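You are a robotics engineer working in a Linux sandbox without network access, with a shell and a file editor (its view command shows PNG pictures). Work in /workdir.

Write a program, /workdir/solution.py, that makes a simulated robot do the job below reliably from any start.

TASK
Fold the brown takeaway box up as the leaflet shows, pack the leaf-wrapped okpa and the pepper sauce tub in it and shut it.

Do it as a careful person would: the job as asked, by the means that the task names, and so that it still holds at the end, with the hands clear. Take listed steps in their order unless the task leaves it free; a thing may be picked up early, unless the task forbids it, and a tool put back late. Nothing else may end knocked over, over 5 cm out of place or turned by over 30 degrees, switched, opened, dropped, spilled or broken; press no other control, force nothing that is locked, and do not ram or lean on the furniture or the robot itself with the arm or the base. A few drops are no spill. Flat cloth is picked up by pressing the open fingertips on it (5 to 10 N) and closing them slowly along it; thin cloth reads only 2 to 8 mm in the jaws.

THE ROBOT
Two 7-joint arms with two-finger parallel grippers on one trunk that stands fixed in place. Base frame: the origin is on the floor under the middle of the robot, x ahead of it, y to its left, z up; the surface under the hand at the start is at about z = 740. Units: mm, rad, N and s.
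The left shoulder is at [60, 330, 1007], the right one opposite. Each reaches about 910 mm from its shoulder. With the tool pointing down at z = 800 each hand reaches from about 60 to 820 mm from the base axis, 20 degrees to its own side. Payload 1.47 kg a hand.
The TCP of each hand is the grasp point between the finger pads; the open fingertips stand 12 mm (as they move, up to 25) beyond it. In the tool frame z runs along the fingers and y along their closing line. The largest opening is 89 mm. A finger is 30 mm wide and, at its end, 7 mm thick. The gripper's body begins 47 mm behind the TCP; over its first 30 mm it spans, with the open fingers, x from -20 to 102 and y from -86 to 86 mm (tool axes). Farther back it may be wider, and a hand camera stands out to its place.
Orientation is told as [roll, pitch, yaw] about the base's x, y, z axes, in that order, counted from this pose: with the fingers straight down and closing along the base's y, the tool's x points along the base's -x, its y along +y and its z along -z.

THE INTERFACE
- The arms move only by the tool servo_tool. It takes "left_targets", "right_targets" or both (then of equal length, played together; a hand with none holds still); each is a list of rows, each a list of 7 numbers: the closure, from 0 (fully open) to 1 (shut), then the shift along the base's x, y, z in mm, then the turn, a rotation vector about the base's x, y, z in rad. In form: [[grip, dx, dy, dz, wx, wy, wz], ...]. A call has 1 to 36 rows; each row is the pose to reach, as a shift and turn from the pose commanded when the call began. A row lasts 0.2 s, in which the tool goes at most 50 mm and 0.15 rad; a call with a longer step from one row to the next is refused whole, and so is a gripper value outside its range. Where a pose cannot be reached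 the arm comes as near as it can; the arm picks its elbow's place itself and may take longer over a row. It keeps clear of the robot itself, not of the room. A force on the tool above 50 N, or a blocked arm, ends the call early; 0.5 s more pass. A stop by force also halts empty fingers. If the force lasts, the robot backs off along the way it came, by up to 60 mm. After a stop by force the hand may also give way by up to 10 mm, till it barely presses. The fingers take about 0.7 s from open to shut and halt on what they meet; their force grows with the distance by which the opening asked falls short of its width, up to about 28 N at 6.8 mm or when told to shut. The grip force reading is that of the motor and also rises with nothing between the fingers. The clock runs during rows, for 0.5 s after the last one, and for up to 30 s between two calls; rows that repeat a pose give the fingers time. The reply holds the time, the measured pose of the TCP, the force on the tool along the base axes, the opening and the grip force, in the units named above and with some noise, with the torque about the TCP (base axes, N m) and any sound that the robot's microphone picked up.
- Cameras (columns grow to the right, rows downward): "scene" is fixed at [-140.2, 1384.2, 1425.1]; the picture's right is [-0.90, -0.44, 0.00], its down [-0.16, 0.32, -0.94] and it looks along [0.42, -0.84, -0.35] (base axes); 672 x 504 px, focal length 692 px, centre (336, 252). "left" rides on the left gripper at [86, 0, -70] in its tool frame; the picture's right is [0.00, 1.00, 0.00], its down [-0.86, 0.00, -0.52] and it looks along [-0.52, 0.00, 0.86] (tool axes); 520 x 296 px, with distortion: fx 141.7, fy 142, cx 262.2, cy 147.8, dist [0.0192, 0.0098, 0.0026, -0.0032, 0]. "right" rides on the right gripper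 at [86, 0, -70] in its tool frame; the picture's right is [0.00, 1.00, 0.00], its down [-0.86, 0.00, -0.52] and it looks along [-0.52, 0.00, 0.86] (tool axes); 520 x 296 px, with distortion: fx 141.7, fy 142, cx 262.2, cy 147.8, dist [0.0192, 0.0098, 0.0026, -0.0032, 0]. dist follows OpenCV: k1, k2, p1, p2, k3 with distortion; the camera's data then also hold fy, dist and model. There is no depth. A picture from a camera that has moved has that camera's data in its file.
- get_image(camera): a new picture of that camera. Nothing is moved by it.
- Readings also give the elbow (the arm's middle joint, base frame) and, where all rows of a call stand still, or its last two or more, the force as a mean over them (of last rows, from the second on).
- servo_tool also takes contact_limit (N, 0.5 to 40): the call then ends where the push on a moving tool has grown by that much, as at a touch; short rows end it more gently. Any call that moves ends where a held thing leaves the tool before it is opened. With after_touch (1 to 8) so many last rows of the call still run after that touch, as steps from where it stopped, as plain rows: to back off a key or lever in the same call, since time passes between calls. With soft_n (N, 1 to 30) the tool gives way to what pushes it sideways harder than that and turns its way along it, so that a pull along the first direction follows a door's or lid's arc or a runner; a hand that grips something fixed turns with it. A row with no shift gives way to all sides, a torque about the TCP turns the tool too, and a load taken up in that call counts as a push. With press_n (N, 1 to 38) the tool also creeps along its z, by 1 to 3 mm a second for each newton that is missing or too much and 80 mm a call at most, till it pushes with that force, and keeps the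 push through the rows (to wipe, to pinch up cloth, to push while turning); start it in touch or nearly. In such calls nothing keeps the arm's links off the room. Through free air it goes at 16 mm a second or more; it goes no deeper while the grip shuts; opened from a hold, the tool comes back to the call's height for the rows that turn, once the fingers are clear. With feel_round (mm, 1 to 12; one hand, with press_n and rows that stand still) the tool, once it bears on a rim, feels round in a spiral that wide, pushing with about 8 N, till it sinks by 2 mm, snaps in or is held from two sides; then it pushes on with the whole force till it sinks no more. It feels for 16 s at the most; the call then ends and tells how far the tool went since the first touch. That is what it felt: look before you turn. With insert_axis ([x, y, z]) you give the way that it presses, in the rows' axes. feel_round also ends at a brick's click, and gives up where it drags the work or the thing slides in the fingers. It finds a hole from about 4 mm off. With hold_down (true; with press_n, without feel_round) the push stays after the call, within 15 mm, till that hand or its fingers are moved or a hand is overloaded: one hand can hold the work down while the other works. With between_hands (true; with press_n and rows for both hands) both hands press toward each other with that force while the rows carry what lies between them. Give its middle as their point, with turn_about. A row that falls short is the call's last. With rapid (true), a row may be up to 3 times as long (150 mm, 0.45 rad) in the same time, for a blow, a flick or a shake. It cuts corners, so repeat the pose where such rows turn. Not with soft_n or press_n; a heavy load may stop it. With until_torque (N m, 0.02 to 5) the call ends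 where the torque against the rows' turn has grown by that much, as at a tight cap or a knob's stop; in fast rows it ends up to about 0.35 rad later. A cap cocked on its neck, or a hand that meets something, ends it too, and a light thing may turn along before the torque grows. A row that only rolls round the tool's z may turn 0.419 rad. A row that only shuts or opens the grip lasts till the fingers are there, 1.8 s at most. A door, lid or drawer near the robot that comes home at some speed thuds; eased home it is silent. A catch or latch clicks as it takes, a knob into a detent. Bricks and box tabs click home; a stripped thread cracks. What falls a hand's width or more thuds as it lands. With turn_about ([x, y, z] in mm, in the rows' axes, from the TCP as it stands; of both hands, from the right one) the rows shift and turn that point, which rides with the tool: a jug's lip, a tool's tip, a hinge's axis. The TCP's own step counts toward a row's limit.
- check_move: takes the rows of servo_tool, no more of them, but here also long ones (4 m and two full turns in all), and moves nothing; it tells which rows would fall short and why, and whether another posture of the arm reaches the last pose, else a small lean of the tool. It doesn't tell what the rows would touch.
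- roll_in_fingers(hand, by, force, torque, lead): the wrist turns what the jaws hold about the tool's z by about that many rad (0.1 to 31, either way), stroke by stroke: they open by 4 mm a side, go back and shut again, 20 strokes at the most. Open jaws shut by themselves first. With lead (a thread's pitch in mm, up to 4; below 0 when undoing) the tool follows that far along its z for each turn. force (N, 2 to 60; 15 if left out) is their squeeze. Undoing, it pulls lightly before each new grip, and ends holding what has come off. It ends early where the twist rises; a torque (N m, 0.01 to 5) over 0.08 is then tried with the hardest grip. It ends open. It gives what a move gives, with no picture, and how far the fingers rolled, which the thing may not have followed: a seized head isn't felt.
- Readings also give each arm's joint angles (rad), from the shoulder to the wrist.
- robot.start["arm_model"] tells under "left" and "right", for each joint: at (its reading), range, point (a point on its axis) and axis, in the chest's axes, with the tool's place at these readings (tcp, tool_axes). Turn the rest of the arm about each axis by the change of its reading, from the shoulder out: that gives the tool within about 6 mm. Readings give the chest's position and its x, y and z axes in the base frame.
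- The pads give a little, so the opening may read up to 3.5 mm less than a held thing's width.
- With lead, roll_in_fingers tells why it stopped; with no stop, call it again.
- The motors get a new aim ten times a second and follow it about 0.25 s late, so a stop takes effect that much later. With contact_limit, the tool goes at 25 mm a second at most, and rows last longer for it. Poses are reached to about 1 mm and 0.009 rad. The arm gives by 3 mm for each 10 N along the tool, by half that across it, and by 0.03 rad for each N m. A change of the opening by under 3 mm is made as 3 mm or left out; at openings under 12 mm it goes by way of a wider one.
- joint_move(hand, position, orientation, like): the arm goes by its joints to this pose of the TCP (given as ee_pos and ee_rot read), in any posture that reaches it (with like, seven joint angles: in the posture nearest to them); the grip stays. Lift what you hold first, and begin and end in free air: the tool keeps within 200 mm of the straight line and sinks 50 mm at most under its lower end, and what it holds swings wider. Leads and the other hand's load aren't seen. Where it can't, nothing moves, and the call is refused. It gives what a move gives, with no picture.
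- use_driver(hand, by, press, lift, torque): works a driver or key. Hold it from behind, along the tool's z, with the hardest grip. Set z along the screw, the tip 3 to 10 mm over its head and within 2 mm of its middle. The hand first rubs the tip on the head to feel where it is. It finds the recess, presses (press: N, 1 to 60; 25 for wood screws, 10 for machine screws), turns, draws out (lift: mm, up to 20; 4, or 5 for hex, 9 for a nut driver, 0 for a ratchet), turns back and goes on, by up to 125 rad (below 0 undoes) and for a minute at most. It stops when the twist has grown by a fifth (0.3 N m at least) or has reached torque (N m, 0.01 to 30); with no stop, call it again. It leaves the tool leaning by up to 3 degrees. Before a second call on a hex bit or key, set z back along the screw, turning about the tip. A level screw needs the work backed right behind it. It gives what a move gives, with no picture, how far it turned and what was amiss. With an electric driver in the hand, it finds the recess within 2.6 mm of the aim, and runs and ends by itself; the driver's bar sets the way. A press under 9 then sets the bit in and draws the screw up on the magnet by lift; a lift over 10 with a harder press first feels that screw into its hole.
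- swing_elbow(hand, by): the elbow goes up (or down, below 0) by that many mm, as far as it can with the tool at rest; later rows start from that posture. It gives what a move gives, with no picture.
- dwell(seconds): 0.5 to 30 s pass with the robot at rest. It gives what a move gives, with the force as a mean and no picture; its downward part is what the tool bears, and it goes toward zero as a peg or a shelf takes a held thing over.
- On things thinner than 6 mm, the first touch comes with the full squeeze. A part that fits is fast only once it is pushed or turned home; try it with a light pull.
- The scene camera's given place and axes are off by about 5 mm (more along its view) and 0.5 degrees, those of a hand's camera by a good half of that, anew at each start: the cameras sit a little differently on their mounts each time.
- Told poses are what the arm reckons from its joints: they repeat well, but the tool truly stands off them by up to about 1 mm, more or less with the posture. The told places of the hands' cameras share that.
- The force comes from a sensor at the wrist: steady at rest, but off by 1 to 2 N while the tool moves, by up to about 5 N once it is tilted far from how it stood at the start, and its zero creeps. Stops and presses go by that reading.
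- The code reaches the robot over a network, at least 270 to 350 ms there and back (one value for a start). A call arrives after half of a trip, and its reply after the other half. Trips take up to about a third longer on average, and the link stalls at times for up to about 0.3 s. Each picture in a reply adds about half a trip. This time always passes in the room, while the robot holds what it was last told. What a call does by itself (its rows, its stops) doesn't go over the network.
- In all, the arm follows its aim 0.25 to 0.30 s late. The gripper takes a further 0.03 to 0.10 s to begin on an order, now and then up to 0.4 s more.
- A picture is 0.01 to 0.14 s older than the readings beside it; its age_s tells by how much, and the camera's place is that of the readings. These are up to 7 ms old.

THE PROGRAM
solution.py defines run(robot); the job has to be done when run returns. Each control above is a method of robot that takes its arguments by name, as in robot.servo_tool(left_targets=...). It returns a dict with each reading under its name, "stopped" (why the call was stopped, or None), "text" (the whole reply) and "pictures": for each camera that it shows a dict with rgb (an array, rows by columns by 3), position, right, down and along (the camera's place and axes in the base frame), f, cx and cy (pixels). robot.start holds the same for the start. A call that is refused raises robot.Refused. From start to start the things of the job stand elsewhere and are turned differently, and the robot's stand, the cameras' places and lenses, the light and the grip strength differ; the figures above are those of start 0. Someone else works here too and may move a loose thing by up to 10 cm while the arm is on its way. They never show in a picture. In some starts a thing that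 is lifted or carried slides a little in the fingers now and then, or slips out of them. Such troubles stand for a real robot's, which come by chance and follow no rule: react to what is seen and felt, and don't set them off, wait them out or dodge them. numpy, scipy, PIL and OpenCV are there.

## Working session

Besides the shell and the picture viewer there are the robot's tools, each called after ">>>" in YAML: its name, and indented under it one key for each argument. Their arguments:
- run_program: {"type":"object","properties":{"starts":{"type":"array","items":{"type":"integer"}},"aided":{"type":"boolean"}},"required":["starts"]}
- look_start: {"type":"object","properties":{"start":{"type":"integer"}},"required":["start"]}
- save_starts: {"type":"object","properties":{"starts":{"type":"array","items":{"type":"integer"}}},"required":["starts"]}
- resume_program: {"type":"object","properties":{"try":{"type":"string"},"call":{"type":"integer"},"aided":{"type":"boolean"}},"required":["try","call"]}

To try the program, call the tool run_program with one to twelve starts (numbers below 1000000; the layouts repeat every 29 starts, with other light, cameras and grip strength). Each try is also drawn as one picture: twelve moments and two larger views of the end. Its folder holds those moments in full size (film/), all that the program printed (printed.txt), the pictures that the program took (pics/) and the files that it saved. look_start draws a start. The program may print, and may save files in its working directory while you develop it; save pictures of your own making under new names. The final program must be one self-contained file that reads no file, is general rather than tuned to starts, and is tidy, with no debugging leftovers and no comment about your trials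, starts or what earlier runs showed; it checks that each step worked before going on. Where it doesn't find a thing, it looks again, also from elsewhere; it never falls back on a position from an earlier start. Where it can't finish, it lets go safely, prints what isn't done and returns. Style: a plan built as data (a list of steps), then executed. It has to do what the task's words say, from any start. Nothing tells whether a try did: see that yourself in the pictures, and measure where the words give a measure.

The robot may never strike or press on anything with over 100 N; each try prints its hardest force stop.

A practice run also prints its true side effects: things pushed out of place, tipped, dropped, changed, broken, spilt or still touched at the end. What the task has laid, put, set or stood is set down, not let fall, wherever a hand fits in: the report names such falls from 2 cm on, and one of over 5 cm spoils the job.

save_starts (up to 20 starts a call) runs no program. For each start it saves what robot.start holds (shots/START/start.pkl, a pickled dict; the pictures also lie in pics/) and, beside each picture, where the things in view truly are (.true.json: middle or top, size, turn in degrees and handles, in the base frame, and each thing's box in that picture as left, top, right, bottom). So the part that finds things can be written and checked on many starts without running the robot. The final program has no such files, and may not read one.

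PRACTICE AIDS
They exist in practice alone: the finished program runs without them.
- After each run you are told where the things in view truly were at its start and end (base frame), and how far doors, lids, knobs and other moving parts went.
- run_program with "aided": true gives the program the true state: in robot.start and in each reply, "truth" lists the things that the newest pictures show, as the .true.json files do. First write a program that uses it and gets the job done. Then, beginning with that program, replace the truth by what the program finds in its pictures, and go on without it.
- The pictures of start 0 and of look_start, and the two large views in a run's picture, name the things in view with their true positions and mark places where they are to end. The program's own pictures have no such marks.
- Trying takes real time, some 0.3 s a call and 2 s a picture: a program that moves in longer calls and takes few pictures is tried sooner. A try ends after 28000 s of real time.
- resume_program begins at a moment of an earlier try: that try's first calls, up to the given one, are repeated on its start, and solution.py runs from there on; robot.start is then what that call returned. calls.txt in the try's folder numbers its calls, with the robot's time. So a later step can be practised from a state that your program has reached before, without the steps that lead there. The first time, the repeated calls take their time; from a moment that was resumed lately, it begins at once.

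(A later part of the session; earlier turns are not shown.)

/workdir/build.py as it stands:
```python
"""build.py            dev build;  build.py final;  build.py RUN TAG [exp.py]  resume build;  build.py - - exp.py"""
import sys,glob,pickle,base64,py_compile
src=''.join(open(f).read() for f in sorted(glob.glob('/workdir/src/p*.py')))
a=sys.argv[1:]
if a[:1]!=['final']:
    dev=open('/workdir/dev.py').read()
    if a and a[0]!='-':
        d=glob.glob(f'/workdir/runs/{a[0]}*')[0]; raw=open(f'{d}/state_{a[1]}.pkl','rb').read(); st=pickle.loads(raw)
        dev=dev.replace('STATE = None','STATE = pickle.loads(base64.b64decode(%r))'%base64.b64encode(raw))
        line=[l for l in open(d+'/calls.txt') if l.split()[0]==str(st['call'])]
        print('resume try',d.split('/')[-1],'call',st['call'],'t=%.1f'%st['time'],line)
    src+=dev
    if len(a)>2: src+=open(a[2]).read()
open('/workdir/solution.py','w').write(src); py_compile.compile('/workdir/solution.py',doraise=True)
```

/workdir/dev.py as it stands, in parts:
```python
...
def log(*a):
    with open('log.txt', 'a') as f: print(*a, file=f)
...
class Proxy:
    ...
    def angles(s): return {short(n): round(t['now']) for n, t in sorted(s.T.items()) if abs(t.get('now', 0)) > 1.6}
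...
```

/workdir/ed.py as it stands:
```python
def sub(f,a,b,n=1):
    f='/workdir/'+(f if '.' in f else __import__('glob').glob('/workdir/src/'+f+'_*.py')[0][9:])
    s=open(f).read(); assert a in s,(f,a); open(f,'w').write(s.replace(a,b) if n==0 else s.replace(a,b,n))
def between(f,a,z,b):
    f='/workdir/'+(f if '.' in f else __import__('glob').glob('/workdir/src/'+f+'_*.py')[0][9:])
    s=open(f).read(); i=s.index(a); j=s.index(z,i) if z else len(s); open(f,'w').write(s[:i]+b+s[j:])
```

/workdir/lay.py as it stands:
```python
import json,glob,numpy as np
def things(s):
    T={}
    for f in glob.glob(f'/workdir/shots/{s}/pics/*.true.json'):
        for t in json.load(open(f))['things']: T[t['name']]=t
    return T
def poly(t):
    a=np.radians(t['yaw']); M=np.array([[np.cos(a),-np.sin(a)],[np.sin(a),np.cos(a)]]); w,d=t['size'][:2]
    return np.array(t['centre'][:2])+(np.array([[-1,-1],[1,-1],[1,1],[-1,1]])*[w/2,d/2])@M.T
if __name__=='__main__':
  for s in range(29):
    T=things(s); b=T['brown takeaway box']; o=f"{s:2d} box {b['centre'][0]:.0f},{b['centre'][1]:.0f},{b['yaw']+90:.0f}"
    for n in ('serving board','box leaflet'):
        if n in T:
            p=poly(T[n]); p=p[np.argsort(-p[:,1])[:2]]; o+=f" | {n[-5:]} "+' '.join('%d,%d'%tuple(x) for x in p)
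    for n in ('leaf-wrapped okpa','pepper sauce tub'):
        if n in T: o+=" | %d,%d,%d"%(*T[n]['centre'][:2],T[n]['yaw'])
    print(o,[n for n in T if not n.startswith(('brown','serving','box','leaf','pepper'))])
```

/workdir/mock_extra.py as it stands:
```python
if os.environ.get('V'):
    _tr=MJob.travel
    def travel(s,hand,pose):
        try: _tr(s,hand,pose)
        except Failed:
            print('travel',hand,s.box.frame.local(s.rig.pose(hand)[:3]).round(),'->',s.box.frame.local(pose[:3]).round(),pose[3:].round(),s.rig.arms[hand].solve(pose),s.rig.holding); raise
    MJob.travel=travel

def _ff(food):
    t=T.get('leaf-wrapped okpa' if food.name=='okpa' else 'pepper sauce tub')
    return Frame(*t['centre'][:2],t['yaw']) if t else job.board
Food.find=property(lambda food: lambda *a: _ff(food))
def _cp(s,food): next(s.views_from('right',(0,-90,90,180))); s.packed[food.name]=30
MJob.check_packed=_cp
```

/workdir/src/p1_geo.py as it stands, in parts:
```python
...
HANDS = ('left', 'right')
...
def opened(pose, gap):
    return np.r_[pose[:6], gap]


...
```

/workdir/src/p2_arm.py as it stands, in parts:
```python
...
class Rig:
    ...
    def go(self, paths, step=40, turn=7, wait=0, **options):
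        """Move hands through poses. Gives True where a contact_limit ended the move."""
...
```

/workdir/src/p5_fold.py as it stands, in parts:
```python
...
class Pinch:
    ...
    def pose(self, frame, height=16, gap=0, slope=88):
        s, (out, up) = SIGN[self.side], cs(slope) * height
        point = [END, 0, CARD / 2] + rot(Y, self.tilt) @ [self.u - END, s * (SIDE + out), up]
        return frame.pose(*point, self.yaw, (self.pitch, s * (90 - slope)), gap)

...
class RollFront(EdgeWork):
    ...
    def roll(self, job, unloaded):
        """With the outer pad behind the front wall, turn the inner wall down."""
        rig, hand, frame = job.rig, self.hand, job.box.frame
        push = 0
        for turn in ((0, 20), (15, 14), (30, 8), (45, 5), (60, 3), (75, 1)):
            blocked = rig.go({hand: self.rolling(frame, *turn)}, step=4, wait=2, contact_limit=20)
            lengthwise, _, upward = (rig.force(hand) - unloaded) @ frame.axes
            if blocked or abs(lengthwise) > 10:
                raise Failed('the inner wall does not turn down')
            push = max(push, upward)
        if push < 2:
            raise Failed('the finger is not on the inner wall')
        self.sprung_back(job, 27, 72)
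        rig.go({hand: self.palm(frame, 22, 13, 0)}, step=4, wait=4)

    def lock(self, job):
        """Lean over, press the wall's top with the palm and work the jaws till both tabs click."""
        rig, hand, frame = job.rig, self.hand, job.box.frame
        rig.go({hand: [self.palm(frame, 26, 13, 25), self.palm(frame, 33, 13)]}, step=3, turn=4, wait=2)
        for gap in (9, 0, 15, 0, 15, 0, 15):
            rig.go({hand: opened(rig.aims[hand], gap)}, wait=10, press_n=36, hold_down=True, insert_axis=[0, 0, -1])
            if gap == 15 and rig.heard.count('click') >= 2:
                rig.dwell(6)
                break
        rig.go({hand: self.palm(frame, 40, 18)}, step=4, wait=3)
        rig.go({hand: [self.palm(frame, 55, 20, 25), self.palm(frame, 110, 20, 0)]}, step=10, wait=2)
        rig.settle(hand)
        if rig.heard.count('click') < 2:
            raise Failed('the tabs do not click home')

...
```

```bash
cd /workdir && cat > lk.py <<'EOF'
import glob,re,sys
for d in sorted(sum((glob.glob('runs/%s*'%a) for a in sys.argv[1:]),[])):
    try: L=open(d+'/log.txt').read().split('\n')
    except: continue
    step=None; i=0; fit=''
    while i<len(L):
        l=L[i]
        if l.startswith('== step'): step=l.split()[2]
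        if step=='3' and 'fit r err' in l: fit=l.split()[3]
        m=re.match(r'\d+ P r:(-[67]\d),',l)
        if step=='3' and m:
            o=[re.sub(r'^\d+ . r:','',re.sub(r' j\[.*\]| ROOM-?\d+| [LR]\w+=\d+| box\S+| ARMS\S+','',L[i-1]))]
            while re.match(r'\d+ P r:',L[i]):
                o.append(re.sub(r'^\d+ P r:','',re.sub(r' j\[.*\]| ROOM-?\d+| [LR]\w+=\d+| box\S+| ARMS\S+','',L[i])).replace('heard: ','')[:60]); i+=1
            print(d.split('start')[1],fit,len(o)-1,' | '.join(o[:3]))
        i+=1
EOF
python3 lk.py 090 087 | cut -c1-210
```

```text
200 0.8,-1.6,0.4 3 -71,-1,32.1 g15 F-1,-6,1 WT=45 | -73,2,24.0 g12 F-9,-13,37 IW=106 WT=69 | -74,3,22.6 g10 F-8,-10,36 IW=100 WT=80 click, click
201 -1.8,-0.7,0.4 3 -72,0,33.2 g14 F-1,-7,4 IW=122 WT=47 | -74,4,25.2 g11 F-8,-12,35 IW=112 WT=65 | -74,5,23.5 g10 F-8,-11,35 IW=102 WT=78
202 1.0,1.3,0.1 3 -69,3,31.6 g15 F-1,-2,1 IW=122 WT=46 | -70,5,25.9 g13 F-9,-10,35 IW=112 WT=62 | -72,6,24.8 g10 F-12,-12,34 IW=106 WT=74
203 1.0,2.0,0.4 3 -70,4,32.8 g14 F2,-6,1 WT=48 | -72,5,24.8 g11 F-8,-14,36 IW=112 WT=65 | -73,6,23.8 g10 F-9,-14,36 IW=108 WT=72
204 0.9,0.8,-0.7 3 -71,2,31.1 g14 F-2,-5,1 IW=122 WT=48 | -72,5,26.5 g12 F-9,-13,36 IW=120 WT=55 | -74,6,24.7 g10 F-8,-11,38 IW=113 WT=67
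205 -0.1,-0.9,-0.5 3 -72,1,32.9 g15 F-1,-6,0 IW=122 WT=46 | -73,4,24.1 g12 F-10,-13,36 IW=107 WT=70 | -74,4,22.5 g10 F-7,-12,38 IW=100 WT=81 click, click
206 0.3,-0.1,-0.1 3 -71,2,32.2 g14 F-1,-5,1 IW=122 WT=47 | -72,5,24.7 g12 F-10,-13,35 IW=108 WT=69 | -74,5,23.5 g10 F-11,-14,37 IW=103 WT=77
207 0.0,0.8,-0.3 3 -70,3,31.9 g14 F-1,-7,2 IW=122 WT=47 | -72,5,24.5 g12 F-9,-15,36 IW=107 WT=69 | -73,6,23.4 g10 F-11,-14,35 IW=102 WT=78
208 0.2,1.4,0.2 3 -69,3,31.9 g14 F0,-5,-2 IW=122 WT=48 | -71,6,25.1 g11 F-8,-13,36 IW=108 WT=69 | -72,6,24.0 g10 F-10,-14,35 IW=104 WT=76
209 -0.6,-0.0,-0.6 7 -70,-0,32.5 g15 F-0,-5,3 IW=122 WT=45 | -71,3,25.4 g13 F-10,-11,35 IW=117 WT=57 | -73,3,24.4 g10 F-10,-11,34 WT=63
210 0.3,1.3,0.3 3 -70,2,31.8 g15 F-1,-6,-0 IW=122 WT=46 | -71,4,24.9 g12 F-11,-15,36 IW=111 WT=64 | -74,4,24.0 g10 F-14,-14,36 WT=70
211 1.3,1.2,-0.3 3 -70,3,31.9 g15 F-1,-4,-1 IW=122 WT=46 | -72,6,26.2 g12 F-10,-12,35 IW=113 WT=62 | -73,6,25.1 g10 F-13,-13,35 IW=110 WT=70
1021 0.9,-1.2,-0.4 5 -71,0,32.9 g16 F-2,-6,2 IW=122 WT=45 | -72,3,25.7 g12 F-12,-13,36 IW=118 WT=56 | -73,4,24.5 g10 F-16,-16,37 WT=62
1024 -0.8,-0.9,-0.5 3 -71,2,33.8 g15 F1,-6,1 IW=123 WT=46 | -73,5,24.3 g12 F-7,-13,35 IW=107 WT=70 | -74,5,23.2 g10 F-8,-13,37 IW=100 WT=81 click, click
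1027 0.8,0.1,0.2 3 -70,2,32.3 g14 F-1,-6,2 IW=122 WT=47 | -71,4,24.8 g11 F-9,-13,35 IW=108 WT=69 | -74,5,23.8 g10 F-10,-13,35 IW=103 WT=77
1028 -0.2,1.4,-0.0 3 -71,3,32.3 g14 F1,-4,1 IW=122 WT=47 | -72,6,25.1 g12 F-7,-10,35 IW=115 WT=61 | -74,4,24.0 g10 F-9,-11,36 IW=107 WT=73
1029 0.3,-0.6,-0.2 3 -70,2,32.2 g15 F-1,-5,2 IW=122 WT=46 | -72,4,25.1 g12 F-8,-11,35 IW=114 WT=62 | -73,3,23.8 g10 F-8,-11,35 IW=108 WT=72
1031 -0.2,-1.2,-0.3 7 -71,1,32.4 g15 F-2,-7,2 IW=122 WT=45 | -72,3,24.4 g12 F-9,-14,36 IW=106 WT=70 | -73,4,23.8 g12 F-8,-12,37
1031 -0.9,-2.2,0.2 4 -73,3,33.9 g13 F2,-2,0 | -74,3,23.3 g10 F-1,-4,2 IW=96 WT=83 click, click stopped in  | -74,4,24.4 g10 F-4,-6,16
1035 0.2,1.2,-0.2 3 -71,3,32.7 g14 F-1,-6,-1 IW=122 WT=48 | -72,6,24.8 g12 F-9,-14,36 IW=107 WT=69 | -73,6,23.6 g10 F-9,-13,34 IW=103 WT=78
1038 0.7,-0.3,-0.3 3 -71,2,32.7 g15 F-3,-6,1 IW=122 WT=46 | -73,3,23.8 g12 F-10,-13,36 IW=108 WT=69 | -74,4,22.7 g10 F-10,-13,36 IW=101 WT=80
1040 0.3,0.2,-0.4 7 -70,3,33.4 g15 F-1,-5,-0 IW=122 WT=45 | -72,6,24.1 g13 F-8,-12,37 IW=106 WT=69 | -72,6,23.6 g12 F-8,-11,36
1040 -0.6,-1.3,0.4 3 -73,3,33.8 g14 F3,-0,-1 IW=118 | -73,4,23.8 g10 F-7,-13,36 IW=109 WT=69 | -73,5,22.9 g10 F-7,-11,34 IW=103 WT=77
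1041 0.3,0.8,0.2 3 -71,1,32.5 g14 F-0,-8,3 IW=122 WT=47 | -72,5,25.7 g12 F-7,-13,35 IW=115 WT=61 | -73,4,24.4 g10 F-9,-12,34 IW=109 WT=71
```

```bash
cd /workdir && awk '/^== step 3/{n++} /^== step 4/{exit} n>=2' runs/090_start1040/log.txt | sed -E 's/ j\[.*\]//; s/ ROOM-?[0-9]+//; s/ \{.*//' | grep -v -E ' J | l:|chose' | cut -c1-110 | sed -n '9,44p'; echo ...; awk '/^== step 3/{n++} /^== step 4/{exit} n>=6' runs/090_start1040/log.txt | sed -E 's/ j\[.*\]//; s/ ROOM-?[0-9]+//; s/ \{.*//' | grep -v -E ' J | l:|chose' | cut -c1-110 | head -24
```

```text
248 s r:-104,-1,47.3 g42
249 s r:-60,-1,46.0 g42 F-3,1,-0 FW=87 RFE=89
250 s r:-59,-1,40.1 g42 F-2,-0,-0
251 s r:-60,-1,34.6 g40 F-2,0,1 IW=80 WT=42
252 s r:-62,-0,28.4 g36 IW=89 WT=46
253 s r:-64,-1,22.9 g29 IW=98 WT=49
254 s r:-68,-1,19.4 g21 F2,0,0 FW=89 IW=108 LFE=90 WT=53 stopped in row 4 (right hand): the held thing left th
   FAILED the finger is not on the inner wall
255 s r:-69,-1,130.2 g20 FW=52 IW=74 LFE=88 RFE=87 WT=39
258 s r:-101,-367,290.0 g0
   fit l err -0.1,0.4,-0.2 share 1.0 doubt 0.7  FW 53/52 WT 33/39 IW 81/74
== step 3 raise the front wall and lock it call 261 t=638
263 s r:-166,1,103.0 g44
   fit rl err -0.1,-0.3,0.2 share 0.96 doubt 0.5 
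   fit r err 0.0,-1.4,0.3 share 0.93 doubt 1.0 
272 s r:-91,-2,81.0 g0
273 s r:-84,-2,57.8 g0
274 s r:-109,-2,55.8 g50
275 s r:-108,-2,50.1 g50
276 s r:-103,-2,47.1 g42
277 s r:-58,-2,45.9 g43 F-3,-0,1 FW=88 RFE=89
278 s r:-59,-2,40.5 g43 F-2,1,0 FW=86
279 s r:-59,-2,34.0 g40 FW=88 IW=80 WT=42
280 s r:-62,-1,28.3 g36 F-2,1,2 IW=88 WT=46 box=494,207,9,t0
281 s r:-65,-2,23.0 g28 F-1,1,2 IW=99 WT=49 stopped in row 3 (right hand): the held thing left the tool; the c
282 s r:-65,-2,22.7 g28
283 s r:-69,-1,19.7 g21 F3,1,-0 IW=108 LFE=90 WT=52 stopped in row 4 (right hand): the held thing left the too
   FAILED the finger is not on the inner wall
284 s r:-70,-1,130.4 g20 FW=52 IW=74 LFE=88 WT=39
287 s r:-102,-365,289.8 g0
   fit l err -0.4,0.5,-0.3 share 1.0 doubt 0.6  FW 53/52 WT 33/39 IW 81/74
== step 3 raise the front wall and lock it call 290 t=700
292 s r:-166,0,102.6 g44
   fit rl err -0.4,-0.2,0.1 share 0.94 doubt 0.4 
   fit r err -0.2,-1.3,0.3 share 0.93 doubt 1.1 
301 s r:-90,-2,80.1 g0
...
== step 3 raise the front wall and lock it call 346 t=820
   fit l err -0.1,1.1,-0.7 share 0.93 doubt 0.4 
   fit l err -1.1,0.9,-0.3 share 0.97 doubt 0.5 
357 s r:-167,2,103.1 g44
   fit rl err -0.9,0.1,0.2 share 0.92 doubt 0.5 
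   fit r err -0.6,-1.3,0.4 share 0.82 doubt 1.2 
366 s r:-90,-2,81.5 g0
367 s r:-85,-2,58.4 g0
368 s r:-110,-2,56.8 g50
369 s r:-108,-3,51.7 g50
370 s r:-103,-2,48.2 g42
371 s r:-59,-2,46.1 g42 F-2,-0,0 FW=88 RFE=89
372 s r:-59,-2,41.6 g42 F-2,1,0 FW=86
373 s r:-61,-2,35.3 g40 F-2,-0,2 IW=81 WT=42 box=487,205,10,t0
374 s r:-63,-1,28.3 g35 IW=90 WT=46
375 s r:-66,-2,23.8 g29 FW=88 IW=99 WT=49
376 s r:-69,-2,20.9 g21 F3,0,1 IW=109 LFE=90 WT=51
377 s r:-72,2,21.9 g14 F3,1,-1 FW=90 IW=116 RS=88 WT=56 stopped in row 6 (right hand): the held thing left the
378 s r:-73,3,33.8 g14 F3,-0,-1 IW=118
379 P r:-73,4,23.8 g10 F-7,-13,36 IW=109 WT=69
380 P r:-73,5,22.9 g10 F-7,-11,34 IW=103 WT=77
381 P r:-72,5,21.7 g15 F-5,-9,36 IW=93 WT=87 heard: click, click
383 s r:-74,6,25.6 g18 F3,6,8
384 s r:-73,2,88.2 g21
```

```bash
cd /workdir && cat > x5.py <<'EOF'

def experiment(job):
    rig = job.rig; PX.n = 220
    rig.aims = {h: rig.pose(h) for h in HANDS}; rig.aims['right'][6] = 15; rig.aims['left'][6] = 0
    log('grip', rig.reading['right_finger_force'])
    for gap, force in ((0, 36), (0, 24), (0, 14), (0, 36), (15, 36), (0, 14), (0, 36), (15, 36)):
        rig.go({'right': opened(rig.aims['right'], gap)}, wait=10, press_n=force, hold_down=True, insert_axis=[0, 0, -1])
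        log('    ', gap, force, 'gap', rig.reading['right_finger_gap'], 'grip', rig.reading['right_finger_force'])
        if gap == 15 and rig.heard.count('click') >= 2: break
EOF
python3 build.py 090_start1040 3 x5.py; grep -n "^2[12][0-9] " runs/090_start1040/calls.txt | head -14
```

```text
resume try 090_start1040 call 175 t=429.4 ['175 429.8 s get_image\n']
210:210 514.2 s servo_tool
211:211 515.9 s servo_tool
212:212 517.6 s servo_tool
213:213 519.4 s servo_tool
214:214 522.2 s servo_tool
215:215 523.9 s servo_tool
216:216 526.6 s servo_tool
217:217 531.4 s servo_tool
218:218 535.5 s servo_tool
219:219 538.8 s servo_tool
220:220 541.9 s servo_tool
221:221 545.3 s servo_tool
222:222 548.7 s servo_tool
223:223 552.2 s servo_tool
```

>>> resume_program:
  try: "090_start1040"
  call: 220
  aided: true

```text
start 1040: the program ran to its end; ended at 558 s after 5 calls; force stops 0; side effects: order box is still touched; order box front is still touched; order box roll is still touched; picture: runs/091_start1040/film.png
truly, at the start (base frame, mm): brown takeaway box middle [392.0, 147.0, 741.0], turned -87.0 degrees; leaf-wrapped okpa middle [288.0, -135.0, 765.0], turned 103.0 degrees; brown takeaway box inside top [394.0, 147.0, 743.0], turned -87.0 degrees; pepper sauce tub middle [373.0, -119.0, 764.0], turned 100.0 degrees; box leaflet middle [561.0, -219.0, 873.0], turned -92.0 degrees; brown takeaway box left lid wing middle [588.0, 262.0, 741.0], turned to 0.0 degrees (shut 90.0, open 0.0); brown takeaway box left back ear middle [488.0, 268.0, 741.0], turned to 0.0 degrees (shut 90.0, open 0.0); brown takeaway box lid middle [590.0, 156.0, 741.0], turned to 0.0 degrees (shut 90.0, open 0.0); brown takeaway box back wall middle [494.0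, 151.0, 741.0], turned to -0.0 degrees (shut 90.0, open 0.0); brown takeaway box lid flap middle [682.0, 160.0, 741.0], turned to 0.0 degrees (shut 90.0, open 0.0); serving board middle [329.0, -127.0, 744.0], turned 100.0 degrees; brown takeaway box left side middle [387.0, 263.0, 741.0], turned to 0.0 degrees (shut 90.0, open 0.0); brown takeaway box right lid wing middle [598.0, 50.0, 741.0], turned to 0.0 degrees (shut 90.0, open 0.0); brown takeaway box right side middle [397.0, 30.0, 741.0], turned to 0.0 degrees (shut 90.0, open 0.0); brown takeaway box right back ear middle [498.0, 35.0, 741.0], turned to 0.0 degrees (shut 90.0, open 0.0); brown takeaway box right front ear middle [295.0, 26.0, 741.0], turned to -0.0 degrees (shut 90.0, open 0.0)
truly, at the end (base frame, mm): brown takeaway box middle [492.0, 207.0, 741.0], turned -81.0 degrees; leaf-wrapped okpa middle [288.0, -135.0, 765.0], turned 103.0 degrees; brown takeaway box inside top [494.0, 207.0, 743.0], turned -81.0 degrees; pepper sauce tub middle [373.0, -119.0, 764.0], turned 100.0 degrees; brown takeaway box inner wall middle [424.0, 196.0, 767.0], turned to 92.1 degrees (shut 90.0, open 0.0); brown takeaway box front wall middle [417.0, 195.0, 767.0], turned to 90.5 degrees (shut 90.0, open 0.0); brown takeaway box wall top middle [421.0, 195.0, 792.0], turned to 88.3 degrees (shut 90.0, open 0.0); brown takeaway box back wall middle [593.0, 222.0, 741.0], turned to 0.3 degrees (shut 90.0, open 0.0); brown takeaway box left back ear middle [556.0, 281.0, 767.0], turned to 87.3 degrees (shut 90.0, open 0.0); brown takeaway box right back ear middle [576.0, 155.0, 767.0], turned to 86.9 degrees (shut 90.0, open 0.0); brown takeaway box left side middle [478.0, 297.0, 767.0], turned to 89.2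 degrees (shut 90.0, open 0.0); brown takeaway box right side middle [507.0, 116.0, 767.0], turned to 89.2 degrees (shut 90.0, open 0.0); brown takeaway box lid middle [688.0, 237.0, 742.0], turned to -0.3 degrees (shut 90.0, open 0.0); brown takeaway box left lid wing middle [675.0, 343.0, 742.0], turned to 0.1 degrees (shut 90.0, open 0.0); brown takeaway box right lid wing middle [708.0, 133.0, 742.0], turned to 0.3 degrees (shut 90.0, open 0.0); brown takeaway box lid flap middle [779.0, 252.0, 742.0], turned to 0.0 degrees (shut 90.0, open 0.0)
truly, parts that move: brown takeaway box left lid wing turns from 90 (shut) to 0 (open) degrees: 0 at the start, 0 to 0.1 on the way, 0.1 at the end; brown takeaway box left back ear turns from 90 (shut) to 0 (open) degrees: 0 at the start, -25 to 148.3 on the way, 87.3 at the end; brown takeaway box lid turns from 90 (shut) to 0 (open) degrees: 0 at the start, -0.3 to 0 on the way, -0.3 at the end; brown takeaway box back wall turns from 90 (shut) to 0 (open) degrees: -0 at the start, -0.1 to 0.3 on the way, 0.3 at the end; brown takeaway box lid flap turns from 90 (shut) to 0 (open) degrees: 0 at the start, 0 to 0 on the way, 0 at the end; brown takeaway box left side turns from 90 (shut) to 0 (open) degrees: 0 at the start, 0 to 145.2 on the way, 89.2 at the end; brown takeaway box right lid wing turns from 90 (shut) to 0 (open) degrees: 0 at the start, 0 to 0.3 on the way, 0.3 at the end; brown takeaway box right side turns from 90 (shut) to 0 (open) degrees: 0 at the start, 0 to 143.6 on the way, 89.2 at the end
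t=558 {'FW': 91, 'IW': 92, 'LBE': 87, 'LFE': 90, 'LS': 89, 'RBE': 87, 'RFE': 90, 'RS': 89, 'WT': 88}
```

```bash
cd /workdir && sed -E 's/ j\[.*\]//; s/ ROOM-?[0-9]+//' runs/091_start1040/log.txt | cut -c1-140
```

```text
grip 1.2
221 P r:-72,7,23.7 g12 F-8,-11,38 FW=90 IW=106 LBE=87 LFE=90 LS=88 RBE=87 RFE=90 RS=88 WT=70 box=492,206,9,t0 OK=-254,-304,25,y94,t1 TUB=-16
     0 36 gap 12.1 grip 20.5
222 P r:-73,7,24.1 g11 F-8,-7,22 IW=109
     0 24 gap 10.8 grip 19.4
223 P r:-73,8,24.7 g10 F-5,-2,13
     0 14 gap 9.9 grip 19.7
224 P r:-73,8,24.3 g10 F-10,-9,35 IW=104 WT=76
     0 36 gap 9.9 grip 19.8
225 P r:-70,7,22.0 g15 F-11,-10,37 IW=92 WT=88 heard: click, click
     15 36 gap 14.9 grip 0.1
== end call 225 t=558 {'FW': 91, 'IW': 92, 'LBE': 87, 'LFE': 90, 'LS': 89, 'RBE': 87, 'RFE': 90, 'RS': 89, 'WT': 88}
```

```bash
cd /workdir && cat > /tmp/e4.py <<'EOF'
import sys; sys.path.insert(0,'/workdir')
from ed import *
sub('p5','''        """Lean over, press the wall's top with the palm and work the jaws till both tabs click."""
''','''        """Lean over, press the wall's top with the palm and work the jaws till both tabs click.

        Tabs that stand on the floor short of their slots slide on when the palm eases off.
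        """
''')
sub('p5','''        for gap in (9, 0, 15, 0, 15, 0, 15):
            rig.go({hand: opened(rig.aims[hand], gap)}, wait=10, press_n=36, hold_down=True, insert_axis=[0, 0, -1])
''','''        for gap, force in [(9, 36), (0, 36), (15, 36)] + 3 * [(0, 13), (0, 36), (15, 36)]:
            rig.go({hand: opened(rig.aims[hand], gap)}, wait=10, press_n=force, hold_down=True, insert_axis=[0, 0, -1])
''')
sub('p5','''        """With the outer pad behind the front wall, turn the inner wall down."""
''','''        """With the outer pad behind the front wall, turn the inner wall down. It resists only the first time."""
''')
sub('p5',"        if push < 2:\n","        if push < 2 and job.box.angles['wall top'] < 20:\n")
EOF
python3 /tmp/e4.py; awk 'length>120{print FILENAME": "FNR}' src/*.py
awk '/^== step 8/{n++} /^== step 9/{exit} n>=1' runs/090_start1021/log.txt | sed -E 's/ j\[.*\]//; s/ \{.*//' | cut -c1-130 | head -40; echo; awk '/^== step/{s=$3} /ROOM/{print s, $0}' runs/090_start1040/log.txt | sed -E 's/ j\[.*\]//' | cut -c1-100 | awk '{match($0,/ROOM-?[0-9]+/); v=substr($0,RSTART+4,RLENGTH-4)+0; if (v<-3) print}' | head -20
```

```text
== step 8 set the tray down call 377 t=921
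   chose [460. 170.  75.] TipTray{'hand': 'left', 'side': 'left', 'yaw': 0} room 15 4.2s
   chose via [420. 179.  89.] Pinch{'hand': 'left', 'side': 'left', 'yaw': 0} room 15 0.2s
378 J l:146,4,360.3 g88 BW=39 box=382,174,101,t0
379 J l:34,97,181.7 g88
380 s l:34,96,170.1 g44
   fit l err 2.6,0.7,0.4 share 0.42 doubt 9.0 
   fit l err -19.1,0.6,0.4 share 0.63 doubt 2.0 
   fit l err -48.8,1.1,0.3 share 0.55 doubt 3.5 
   FAILED the box has moved
382 J l:34,96,259.8 g44
383 J l:272,-152,280.7 g44
384 J l:-34,0,249.0 g44
385 J l:-34,0,158.5 g44
386 s l:-34,1,169.9 g89
   fit l err 1.9,-0.7,0.3 share 1.0 doubt 0.9  B -0/0

9 536 s r:-268,121,8.9 g66 ROOM-8 stopped in row 20 (right hand): the force on the tool changed by a
9 537 s r:-268,119,14.1 g66 ROOM-4
9 538 s r:-269,120,14.4 g50 G6.0 ROOM-4
9 539 s r:-269,120,14.3 g49 G8.5 ROOM-4
10 560 s r:-243,34,9.2 g66 ROOM-9 stopped in row 20 (right hand): the force on the tool changed by a
10 561 s r:-243,34,13.6 g66 ROOM-4
10 562 s r:-243,34,14.3 g52 G5.6 ROOM-4 TUB=-242,33,26,y16,t0
10 563 s r:-243,34,14.3 g52 G18.5 ROOM-4
```

```bash
cd /workdir && awk '/^== step 7/{n++} /^== step 8/{exit} n>=1' runs/090_start1021/log.txt | sed -E 's/ j\[.*\]//; s/ \{.*//' | cut -c1-120 | tail -12; awk '/^== step 8/{n++} /^== step 9/{m++} n>=1 && m<1' runs/090_start1021/log.txt | wc -l;  awk '/^== step 9/{n++} /^== step 10/{exit} n>=1' runs/090_start1021/log.txt | sed -E 's/ j\[.*\]//; s/ \{.*//' | cut -c1-120 | head -8; grep -h "fit . err" runs/090*/log.txt | grep "LFE\|RFE" | cut -c1-100
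```

```text
366 P l:205,-89,30.8 g44 F1,-3,-2 RLW=55
367 s l:205,-113,31.5 g44 RLW=25
368 s l:205,-90,26.3 g44 F-1,-3,-1 RLW=53
369 s l:205,-37,24.6 g44 F1,-1,3 RLW=160
370 D l:206,-36,24.5 g44 F1,-0,3 r:204,45,2.9 g0 F-3,2,29 RLW=162
371 s l:205,-72,37.9 g44 RLW=96
372 s l:204,-79,130.3 g44
373 s r:182,48,100.6 g0 BW=37 IW=94 box=379,187,104,t37
374 J r:-364,18,290.3 g0
375 J l:132,-2,158.3 g44
376 s l:132,-2,169.6 g88
   fit l err 0.6,-0.6,-0.1 share 0.97 doubt 1.0  RW 99/96
16
== step 9 pack the okpa call 387 t=951
   chose [420. 190.  85.] Pack{'hand': 'right', 'yaw': 90} room 15 1.3s
   chose via [401. 183.  93.] Pinch{'hand': 'left', 'side': 'left', 'yaw': 0} room 15 0.1s
388 J l:1,96,138.0 g89
389 s l:1,95,126.8 g44
   fit l err 1.7,-0.2,0.3 share 0.87 doubt 0.5 
391 s l:1,91,17.4 g44
392 s l:1,92,17.4 g3
   fit r err 1.3,-0.6,-0.2 share 0.98 doubt 0.4  RFE 89/90 RBE 90/87
   fit l err 1.0,1.0,-0.5 share 0.96 doubt 0.3  LFE 90/89 LBE 90/88
   fit r err 0.8,0.1,-0.5 share 0.95 doubt 0.4  RFE 89/86 RBE 89/88
   fit l err 1.4,-0.3,-0.1 share 0.98 doubt 0.3  LFE 90/90 LBE 90/87
   fit r err 1.0,0.1,-0.4 share 0.91 doubt 0.4  RFE 91/87 RBE 90/88
   fit l err 1.2,0.7,-0.6 share 0.82 doubt 0.4  LFE 90/89 LBE 91/89
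   fit r err -0.9,0.7,0.2 share 0.98 doubt 0.4  RFE 91/90 RBE 90/88
   fit l err 0.4,-0.6,0.2 share 0.97 doubt 0.3  LFE 90/88 LBE 89/88
   fit r err 1.9,-1.0,-0.2 share 0.87 doubt 0.4  RFE 88/86 RBE 91/88
   fit l err 0.1,-1.2,0.4 share 0.82 doubt 0.4  LFE 90/90 LBE 91/89
   fit r err 0.5,-1.2,-0.8 share 0.96 doubt 0.3  RFE 86/88 RBE 91/88
   fit l err 1.5,-0.1,-0.6 share 0.97 doubt 0.3  LFE 95/88 LBE 88/87
   fit r err 0.4,0.5,-0.0 share 0.98 doubt 0.4  RFE 88/90 RBE 90/89
   fit l err -0.6,-1.0,-0.1 share 0.96 doubt 0.3  LFE 90/88 LBE 90/90
   fit r err 0.7,0.2,0.5 share 0.96 doubt 0.4  RFE 90/86 RBE 89/88
   fit l err 0.1,0.3,-0.2 share 0.98 doubt 0.4  LFE 90/89 LBE 90/89
   fit r err 0.2,-0.4,-0.1 share 0.98 doubt 0.4  RFE 87/88 RBE 89/87
   fit l err -0.3,-0.5,0.2 share 0.98 doubt 0.3  LFE 90/88 LBE 89/87
   fit r err 0.6,0.8,0.1 share 0.97 doubt 0.4  RFE 94/88 RBE 90/88
   fit l err -1.3,-1.5,0.2 share 0.97 doubt 0.4  LFE 90/89 LBE 90/87
```

```bash
cd /workdir && python3 build.py && timeout 300 python3 mock.py 0 6 25 | cut -c1-100 && python3 build.py final && python3 /tmp/unused.py && cp solution.py final_v2.py
```

```text
0 492,151,9 l>l y180 h180/22 450,215,0 r>r y180 h-90/22 <ll> | 450,215,0 | 450,215,0 | 485,205,10 <l
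6 364,241,-9 l>l y180 h180/22 450,255,10 r>r y180 h-90/22 <ll> | 410,235,10 <ll> | 470,235,10 <ll> |
25 392,147,3 l>l y180 h180/22 450,215,0 r>r y180 h-90/22 <ll> | 410,235,10 <ll> | 450,215,0 <ll> | 4
unused names ['_']
unused attrs []
undefined []
```

>>> run_program:
  starts: [1030,1032,1033,1034,1036,1037,1039,1042,1043,1050,1055,1069]
  aided: false

```text
start 1030: the program ran to its end; ended at 1031 s after 419 calls; force stops 0; side effects: none; picture: runs/092_start1030/film.png
truly, at the start (base frame, mm): brown takeaway box middle [471.0, 168.0, 741.0], turned -109.0 degrees; leaf-wrapped okpa middle [344.0, -108.0, 765.0], turned -37.0 degrees; brown takeaway box inside top [472.0, 167.0, 743.0], turned -109.0 degrees; pepper sauce tub middle [288.0, -175.0, 764.0], turned -40.0 degrees; brown takeaway box front wall middle [375.0, 201.0, 741.0], turned to -0.0 degrees (shut 90.0, open 0.0); brown takeaway box left front ear middle [413.0, 312.0, 741.0], turned to -0.0 degrees (shut 90.0, open 0.0); brown takeaway box left side middle [510.0, 278.0, 741.0], turned to 0.0 degrees (shut 90.0, open 0.0); brown takeaway box wall top middle [348.0, 211.0, 741.0], turned to -0.0 degrees (shut 90.0, open 0.0); brown takeaway box inner wall middle [322.0, 220.0, 741.0], turned to -0.0 degrees (shut 90.0, open 0.0); serving board middle [317.0, -141.0, 744.0], turned -40.0 degrees; brown takeaway box back wall middle [567.0, 134.0, 741.0], turned to -0.0 degrees (shut 90.0, open 0.0); brown takeaway box left back ear middle [605.0, 244.0, 741.0], turned to 0.0 degrees (shut 90.0, open 0.0); brown takeaway box right front ear middle [335.0, 92.0, 741.0], turned to -0.0 degrees (shut 90.0, open 0.0); brown takeaway box right side middle [432.0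, 58.0, 741.0], turned to 0.0 degrees (shut 90.0, open 0.0); brown takeaway box right back ear middle [527.0, 24.0, 741.0], turned to 0.0 degrees (shut 90.0, open 0.0); box leaflet middle [689.0, -330.0, 873.0], turned -74.0 degrees
truly, at the end (base frame, mm): brown takeaway box wall top middle [430.0, 27.0, 792.0], turned to 84.9 degrees (shut 90.0, open 0.0); serving board middle [317.0, -141.0, 744.0], turned -40.0 degrees; brown takeaway box front wall middle [429.0, 24.0, 767.0], turned to 89.4 degrees (shut 90.0, open 0.0); brown takeaway box inner wall middle [430.0, 31.0, 768.0], turned to 94.3 degrees (shut 90.0, open 0.0); box leaflet middle [689.0, -330.0, 873.0], turned -74.0 degrees; brown takeaway box lid middle [438.0, 107.0, 791.0], turned to 93.2 degrees (shut 90.0, open 0.0); brown takeaway box right side middle [528.0, 91.0, 767.0], turned to 89.5 degrees (shut 90.0, open 0.0); brown takeaway box back wall middle [445.0, 177.0, 767.0], turned to 87.5 degrees (shut 90.0, open 0.0); brown takeaway box left lid wing middle [353.0, 113.0, 771.0], turned to 94.9 degrees (shut 90.0, open 0.0); brown takeaway box left back ear middle [381.0, 180.0, 767.0], turned to 89.4 degrees (shut 90.0, open 0.0); brown takeaway box left side middle [346.0, 109.0, 767.0], turned to 89.5 degrees (shut 90.0, open 0.0)
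truly, parts that move: brown takeaway box front wall turns from 90 (shut) to 0 (open) degrees: -0 at the start, -0.2 to 90.5 on the way, 89.4 at the end; brown takeaway box left front ear turns from 90 (shut) to 0 (open) degrees: -0 at the start, -20.3 to 149.6 on the way, 89.6 at the end; brown takeaway box left side turns from 90 (shut) to 0 (open) degrees: 0 at the start, 0 to 143.4 on the way, 89.5 at the end; brown takeaway box wall top turns from 90 (shut) to 0 (open) degrees: -0 at the start, -0 to 87.8 on the way, 84.9 at the end; brown takeaway box inner wall turns from 90 (shut) to 0 (open) degrees: -0 at the start, -0 to 128.5 on the way, 94.3 at the end; brown takeaway box back wall turns from 90 (shut) to 0 (open) degrees: -0 at the start, -0.4 to 90.5 on the way, 87.5 at the end; brown takeaway box left back ear turns from 90 (shut) to 0 (open) degrees: 0 at the start, -20.3 to 151.1 on the way, 89.4 at the end; brown takeaway box right front ear turns from 90 (shut) to 0 (open) degrees: -0 at the start, -20.9 to 150.9 on the way, 89.6 at the end

start 1032: the program ran to its end; ended at 1023 s after 427 calls; force stops 0; side effects: none; picture: runs/092_start1032/film.png
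truly, at the start (base frame, mm): brown takeaway box middle [471.0, 73.0, 741.0], turned -81.0 degrees; leaf-wrapped okpa middle [323.0, -268.0, 765.0], turned 67.0 degrees; brown takeaway box inside top [472.0, 73.0, 743.0], turned -81.0 degrees; pepper sauce tub middle [402.0, -306.0, 764.0], turned 64.0 degrees; brown takeaway box front wall middle [370.0, 58.0, 741.0], turned to -0.0 degrees (shut 90.0, open 0.0); brown takeaway box wall top middle [342.0, 54.0, 741.0], turned to -0.0 degrees (shut 90.0, open 0.0); brown takeaway box inner wall middle [314.0, 50.0, 741.0], turned to -0.0 degrees (shut 90.0, open 0.0); brown takeaway box left front ear middle [352.0, 173.0, 741.0], turned to -0.0 degrees (shut 90.0, open 0.0); brown takeaway box right front ear middle [387.0, -57.0, 741.0], turned to -0.0 degrees (shut 90.0, open 0.0); serving board middle [361.0, -286.0, 744.0], turned 64.0 degrees; brown takeaway box left side middle [453.0, 189.0, 741.0], turned to 0.0 degrees (shut 90.0, open 0.0); brown takeaway box right side middle [488.0, -42.0, 741.0], turned to 0.0 degrees (shut 90.0, open 0.0); brown takeaway box back wall middle [571.0, 88.0, 741.0], turned to -0.0 degrees (shut 90.0, open 0.0); brown takeaway box left back ear middle [553.0, 203.0, 741.0], turned to 0.0 degrees (shut 90.0, open 0.0); brown takeaway box right back ear middle [588.0, -27.0, 741.0], turned to 0.0 degrees (shut 90.0, open 0.0); box leaflet middle [674.0, -348.0, 873.0], turned -99.0 degrees
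truly, at the end (base frame, mm): brown takeaway box wall top middle [431.0, 31.0, 792.0], turned to 85.4 degrees (shut 90.0, open 0.0); serving board middle [361.0, -286.0, 744.0], turned 64.0 degrees; brown takeaway box front wall middle [431.0, 28.0, 767.0], turned to 89.4 degrees (shut 90.0, open 0.0); brown takeaway box inner wall middle [431.0, 35.0, 767.0], turned to 93.7 degrees (shut 90.0, open 0.0); box leaflet middle [674.0, -348.0, 873.0], turned -99.0 degrees; brown takeaway box lid middle [439.0, 111.0, 793.0], turned to 91.2 degrees (shut 90.0, open 0.0); brown takeaway box right side middle [529.0, 95.0, 767.0], turned to 89.3 degrees (shut 90.0, open 0.0); brown takeaway box back wall middle [446.0, 182.0, 767.0], turned to 87.4 degrees (shut 90.0, open 0.0); brown takeaway box left back ear middle [382.0, 184.0, 767.0], turned to 89.4 degrees (shut 90.0, open 0.0); brown takeaway box left lid wing middle [354.0, 116.0, 774.0], turned to 97.0 degrees (shut 90.0, open 0.0); brown takeaway box left side middle [347.0, 113.0, 767.0], turned to 89.3 degrees (shut 90.0, open 0.0)
truly, parts that move: brown takeaway box front wall turns from 90 (shut) to 0 (open) degrees: -0 at the start, -0.2 to 90.5 on the way, 89.4 at the end; brown takeaway box wall top turns from 90 (shut) to 0 (open) degrees: -0 at the start, -0 to 88.6 on the way, 85.4 at the end; brown takeaway box inner wall turns from 90 (shut) to 0 (open) degrees: -0 at the start, -0 to 127.3 on the way, 93.7 at the end; brown takeaway box left front ear turns from 90 (shut) to 0 (open) degrees: -0 at the start, -27.9 to 153 on the way, 89.6 at the end; brown takeaway box right front ear turns from 90 (shut) to 0 (open) degrees: -0 at the start, -20 to 150 on the way, 89.6 at the end; brown takeaway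 box left side turns from 90 (shut) to 0 (open) degrees: 0 at the start, 0 to 146.6 on the way, 89.3 at the end; brown takeaway box right side turns from 90 (shut) to 0 (open) degrees: 0 at the start, 0 to 143.3 on the way, 89.3 at the end; brown takeaway box back wall turns from 90 (shut) to 0 (open) degrees: -0 at the start, -0.7 to 90.5 on the way, 87.4 at the end
While trying to pack the sauce tub: the sauce tub has moved

start 1033: the program ran to its end; ended at 1142 s after 456 calls; force stops 0; side effects: none; picture: runs/092_start1033/film.png
truly, at the start (base frame, mm): brown takeaway box middle [515.0, 93.0, 741.0], turned -70.0 degrees; leaf-wrapped okpa middle [486.0, -198.0, 765.0], turned 28.0 degrees; brown takeaway box inside top [516.0, 93.0, 743.0], turned -70.0 degrees; pepper sauce tub middle [522.0, -277.0, 764.0], turned 25.0 degrees; brown takeaway box front wall middle [419.0, 58.0, 741.0], turned to -0.0 degrees (shut 90.0, open 0.0); brown takeaway box left side middle [475.0, 202.0, 741.0], turned to 0.0 degrees (shut 90.0, open 0.0); brown takeaway box wall top middle [393.0, 48.0, 741.0], turned to -0.0 degrees (shut 90.0, open 0.0); brown takeaway box back wall middle [610.0, 128.0, 741.0], turned to -0.0 degrees (shut 90.0, open 0.0); brown takeaway box right side middle [555.0, -17.0, 741.0], turned to 0.0 degrees (shut 90.0, open 0.0); brown takeaway box left front ear middle [379.0, 167.0, 741.0], turned to -0.0 degrees (shut 90.0, open 0.0); brown takeaway box inner wall middle [366.0, 39.0, 741.0], turned to -0.0 degrees (shut 90.0, open 0.0); brown takeaway box right front ear middle [458.0, -52.0, 741.0], turned to -0.0 degrees (shut 90.0, open 0.0); brown takeaway box left back ear middle [570.0, 237.0, 741.0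], turned to 0.0 degrees (shut 90.0, open 0.0); brown takeaway box right back ear middle [650.0, 18.0, 741.0], turned to 0.0 degrees (shut 90.0, open 0.0); serving board middle [503.0, -236.0, 744.0], turned 25.0 degrees; brown takeaway box lid middle [701.0, 161.0, 741.0], turned to 0.0 degrees (shut 90.0, open 0.0)
truly, at the end (base frame, mm): brown takeaway box middle [438.0, 101.0, 741.0], turned -6.0 degrees; serving board middle [503.0, -236.0, 744.0], turned 25.0 degrees; brown takeaway box wall top middle [431.0, 28.0, 792.0], turned to 82.1 degrees (shut 90.0, open 0.0); brown takeaway box front wall middle [430.0, 24.0, 767.0], turned to 89.5 degrees (shut 90.0, open 0.0); brown takeaway box lid flap middle [432.0, 36.0, 772.0], turned to 87.6 degrees (shut 90.0, open 0.0); brown takeaway box inner wall middle [431.0, 31.0, 768.0], turned to 97.0 degrees (shut 90.0, open 0.0); brown takeaway box lid middle [439.0, 108.0, 792.0], turned to 92.0 degrees (shut 90.0, open 0.0); brown takeaway box right side middle [529.0, 92.0, 767.0], turned to 89.4 degrees (shut 90.0, open 0.0); brown takeaway box back wall middle [446.0, 178.0, 767.0], turned to 87.5 degrees (shut 90.0, open 0.0); brown takeaway box left lid wing middle [354.0, 113.0, 773.0], turned to 96.1 degrees (shut 90.0, open 0.0); brown takeaway box left side middle [347.0, 110.0, 767.0], turned to 89.4 degrees (shut 90.0, open 0.0); box leaflet middle [804.0, -269.0, 873.0], turned -79.0 degrees
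truly, parts that move: brown takeaway box front wall turns from 90 (shut) to 0 (open) degrees: -0 at the start, -0.1 to 90.5 on the way, 89.5 at the end; brown takeaway box left side turns from 90 (shut) to 0 (open) degrees: 0 at the start, 0 to 145.5 on the way, 89.4 at the end; brown takeaway box wall top turns from 90 (shut) to 0 (open) degrees: -0 at the start, -0 to 88.5 on the way, 82.1 at the end; brown takeaway box back wall turns from 90 (shut) to 0 (open) degrees: -0 at the start, -0.1 to 90.5 on the way, 87.5 at the end; brown takeaway box right side turns from 90 (shut) to 0 (open) degrees: 0 at the start, 0 to 142.4 on the way, 89.4 at the end; brown takeaway box left front ear turns from 90 (shut) to 0 (open) degrees: -0 at the start, -25.9 to 149.5 on the way, 89.6 at the end; brown takeaway box inner wall turns from 90 (shut) to 0 (open) degrees: -0 at the start, -0 to 126.9 on the way, 97 at the end; brown takeaway box right front ear turns from 90 (shut) to 0 (open) degrees: -0 at the start, -17.5 to 149.9 on the way, 89.6 at the end
While trying to pack the sauce tub: the sauce tub does not go down into the box

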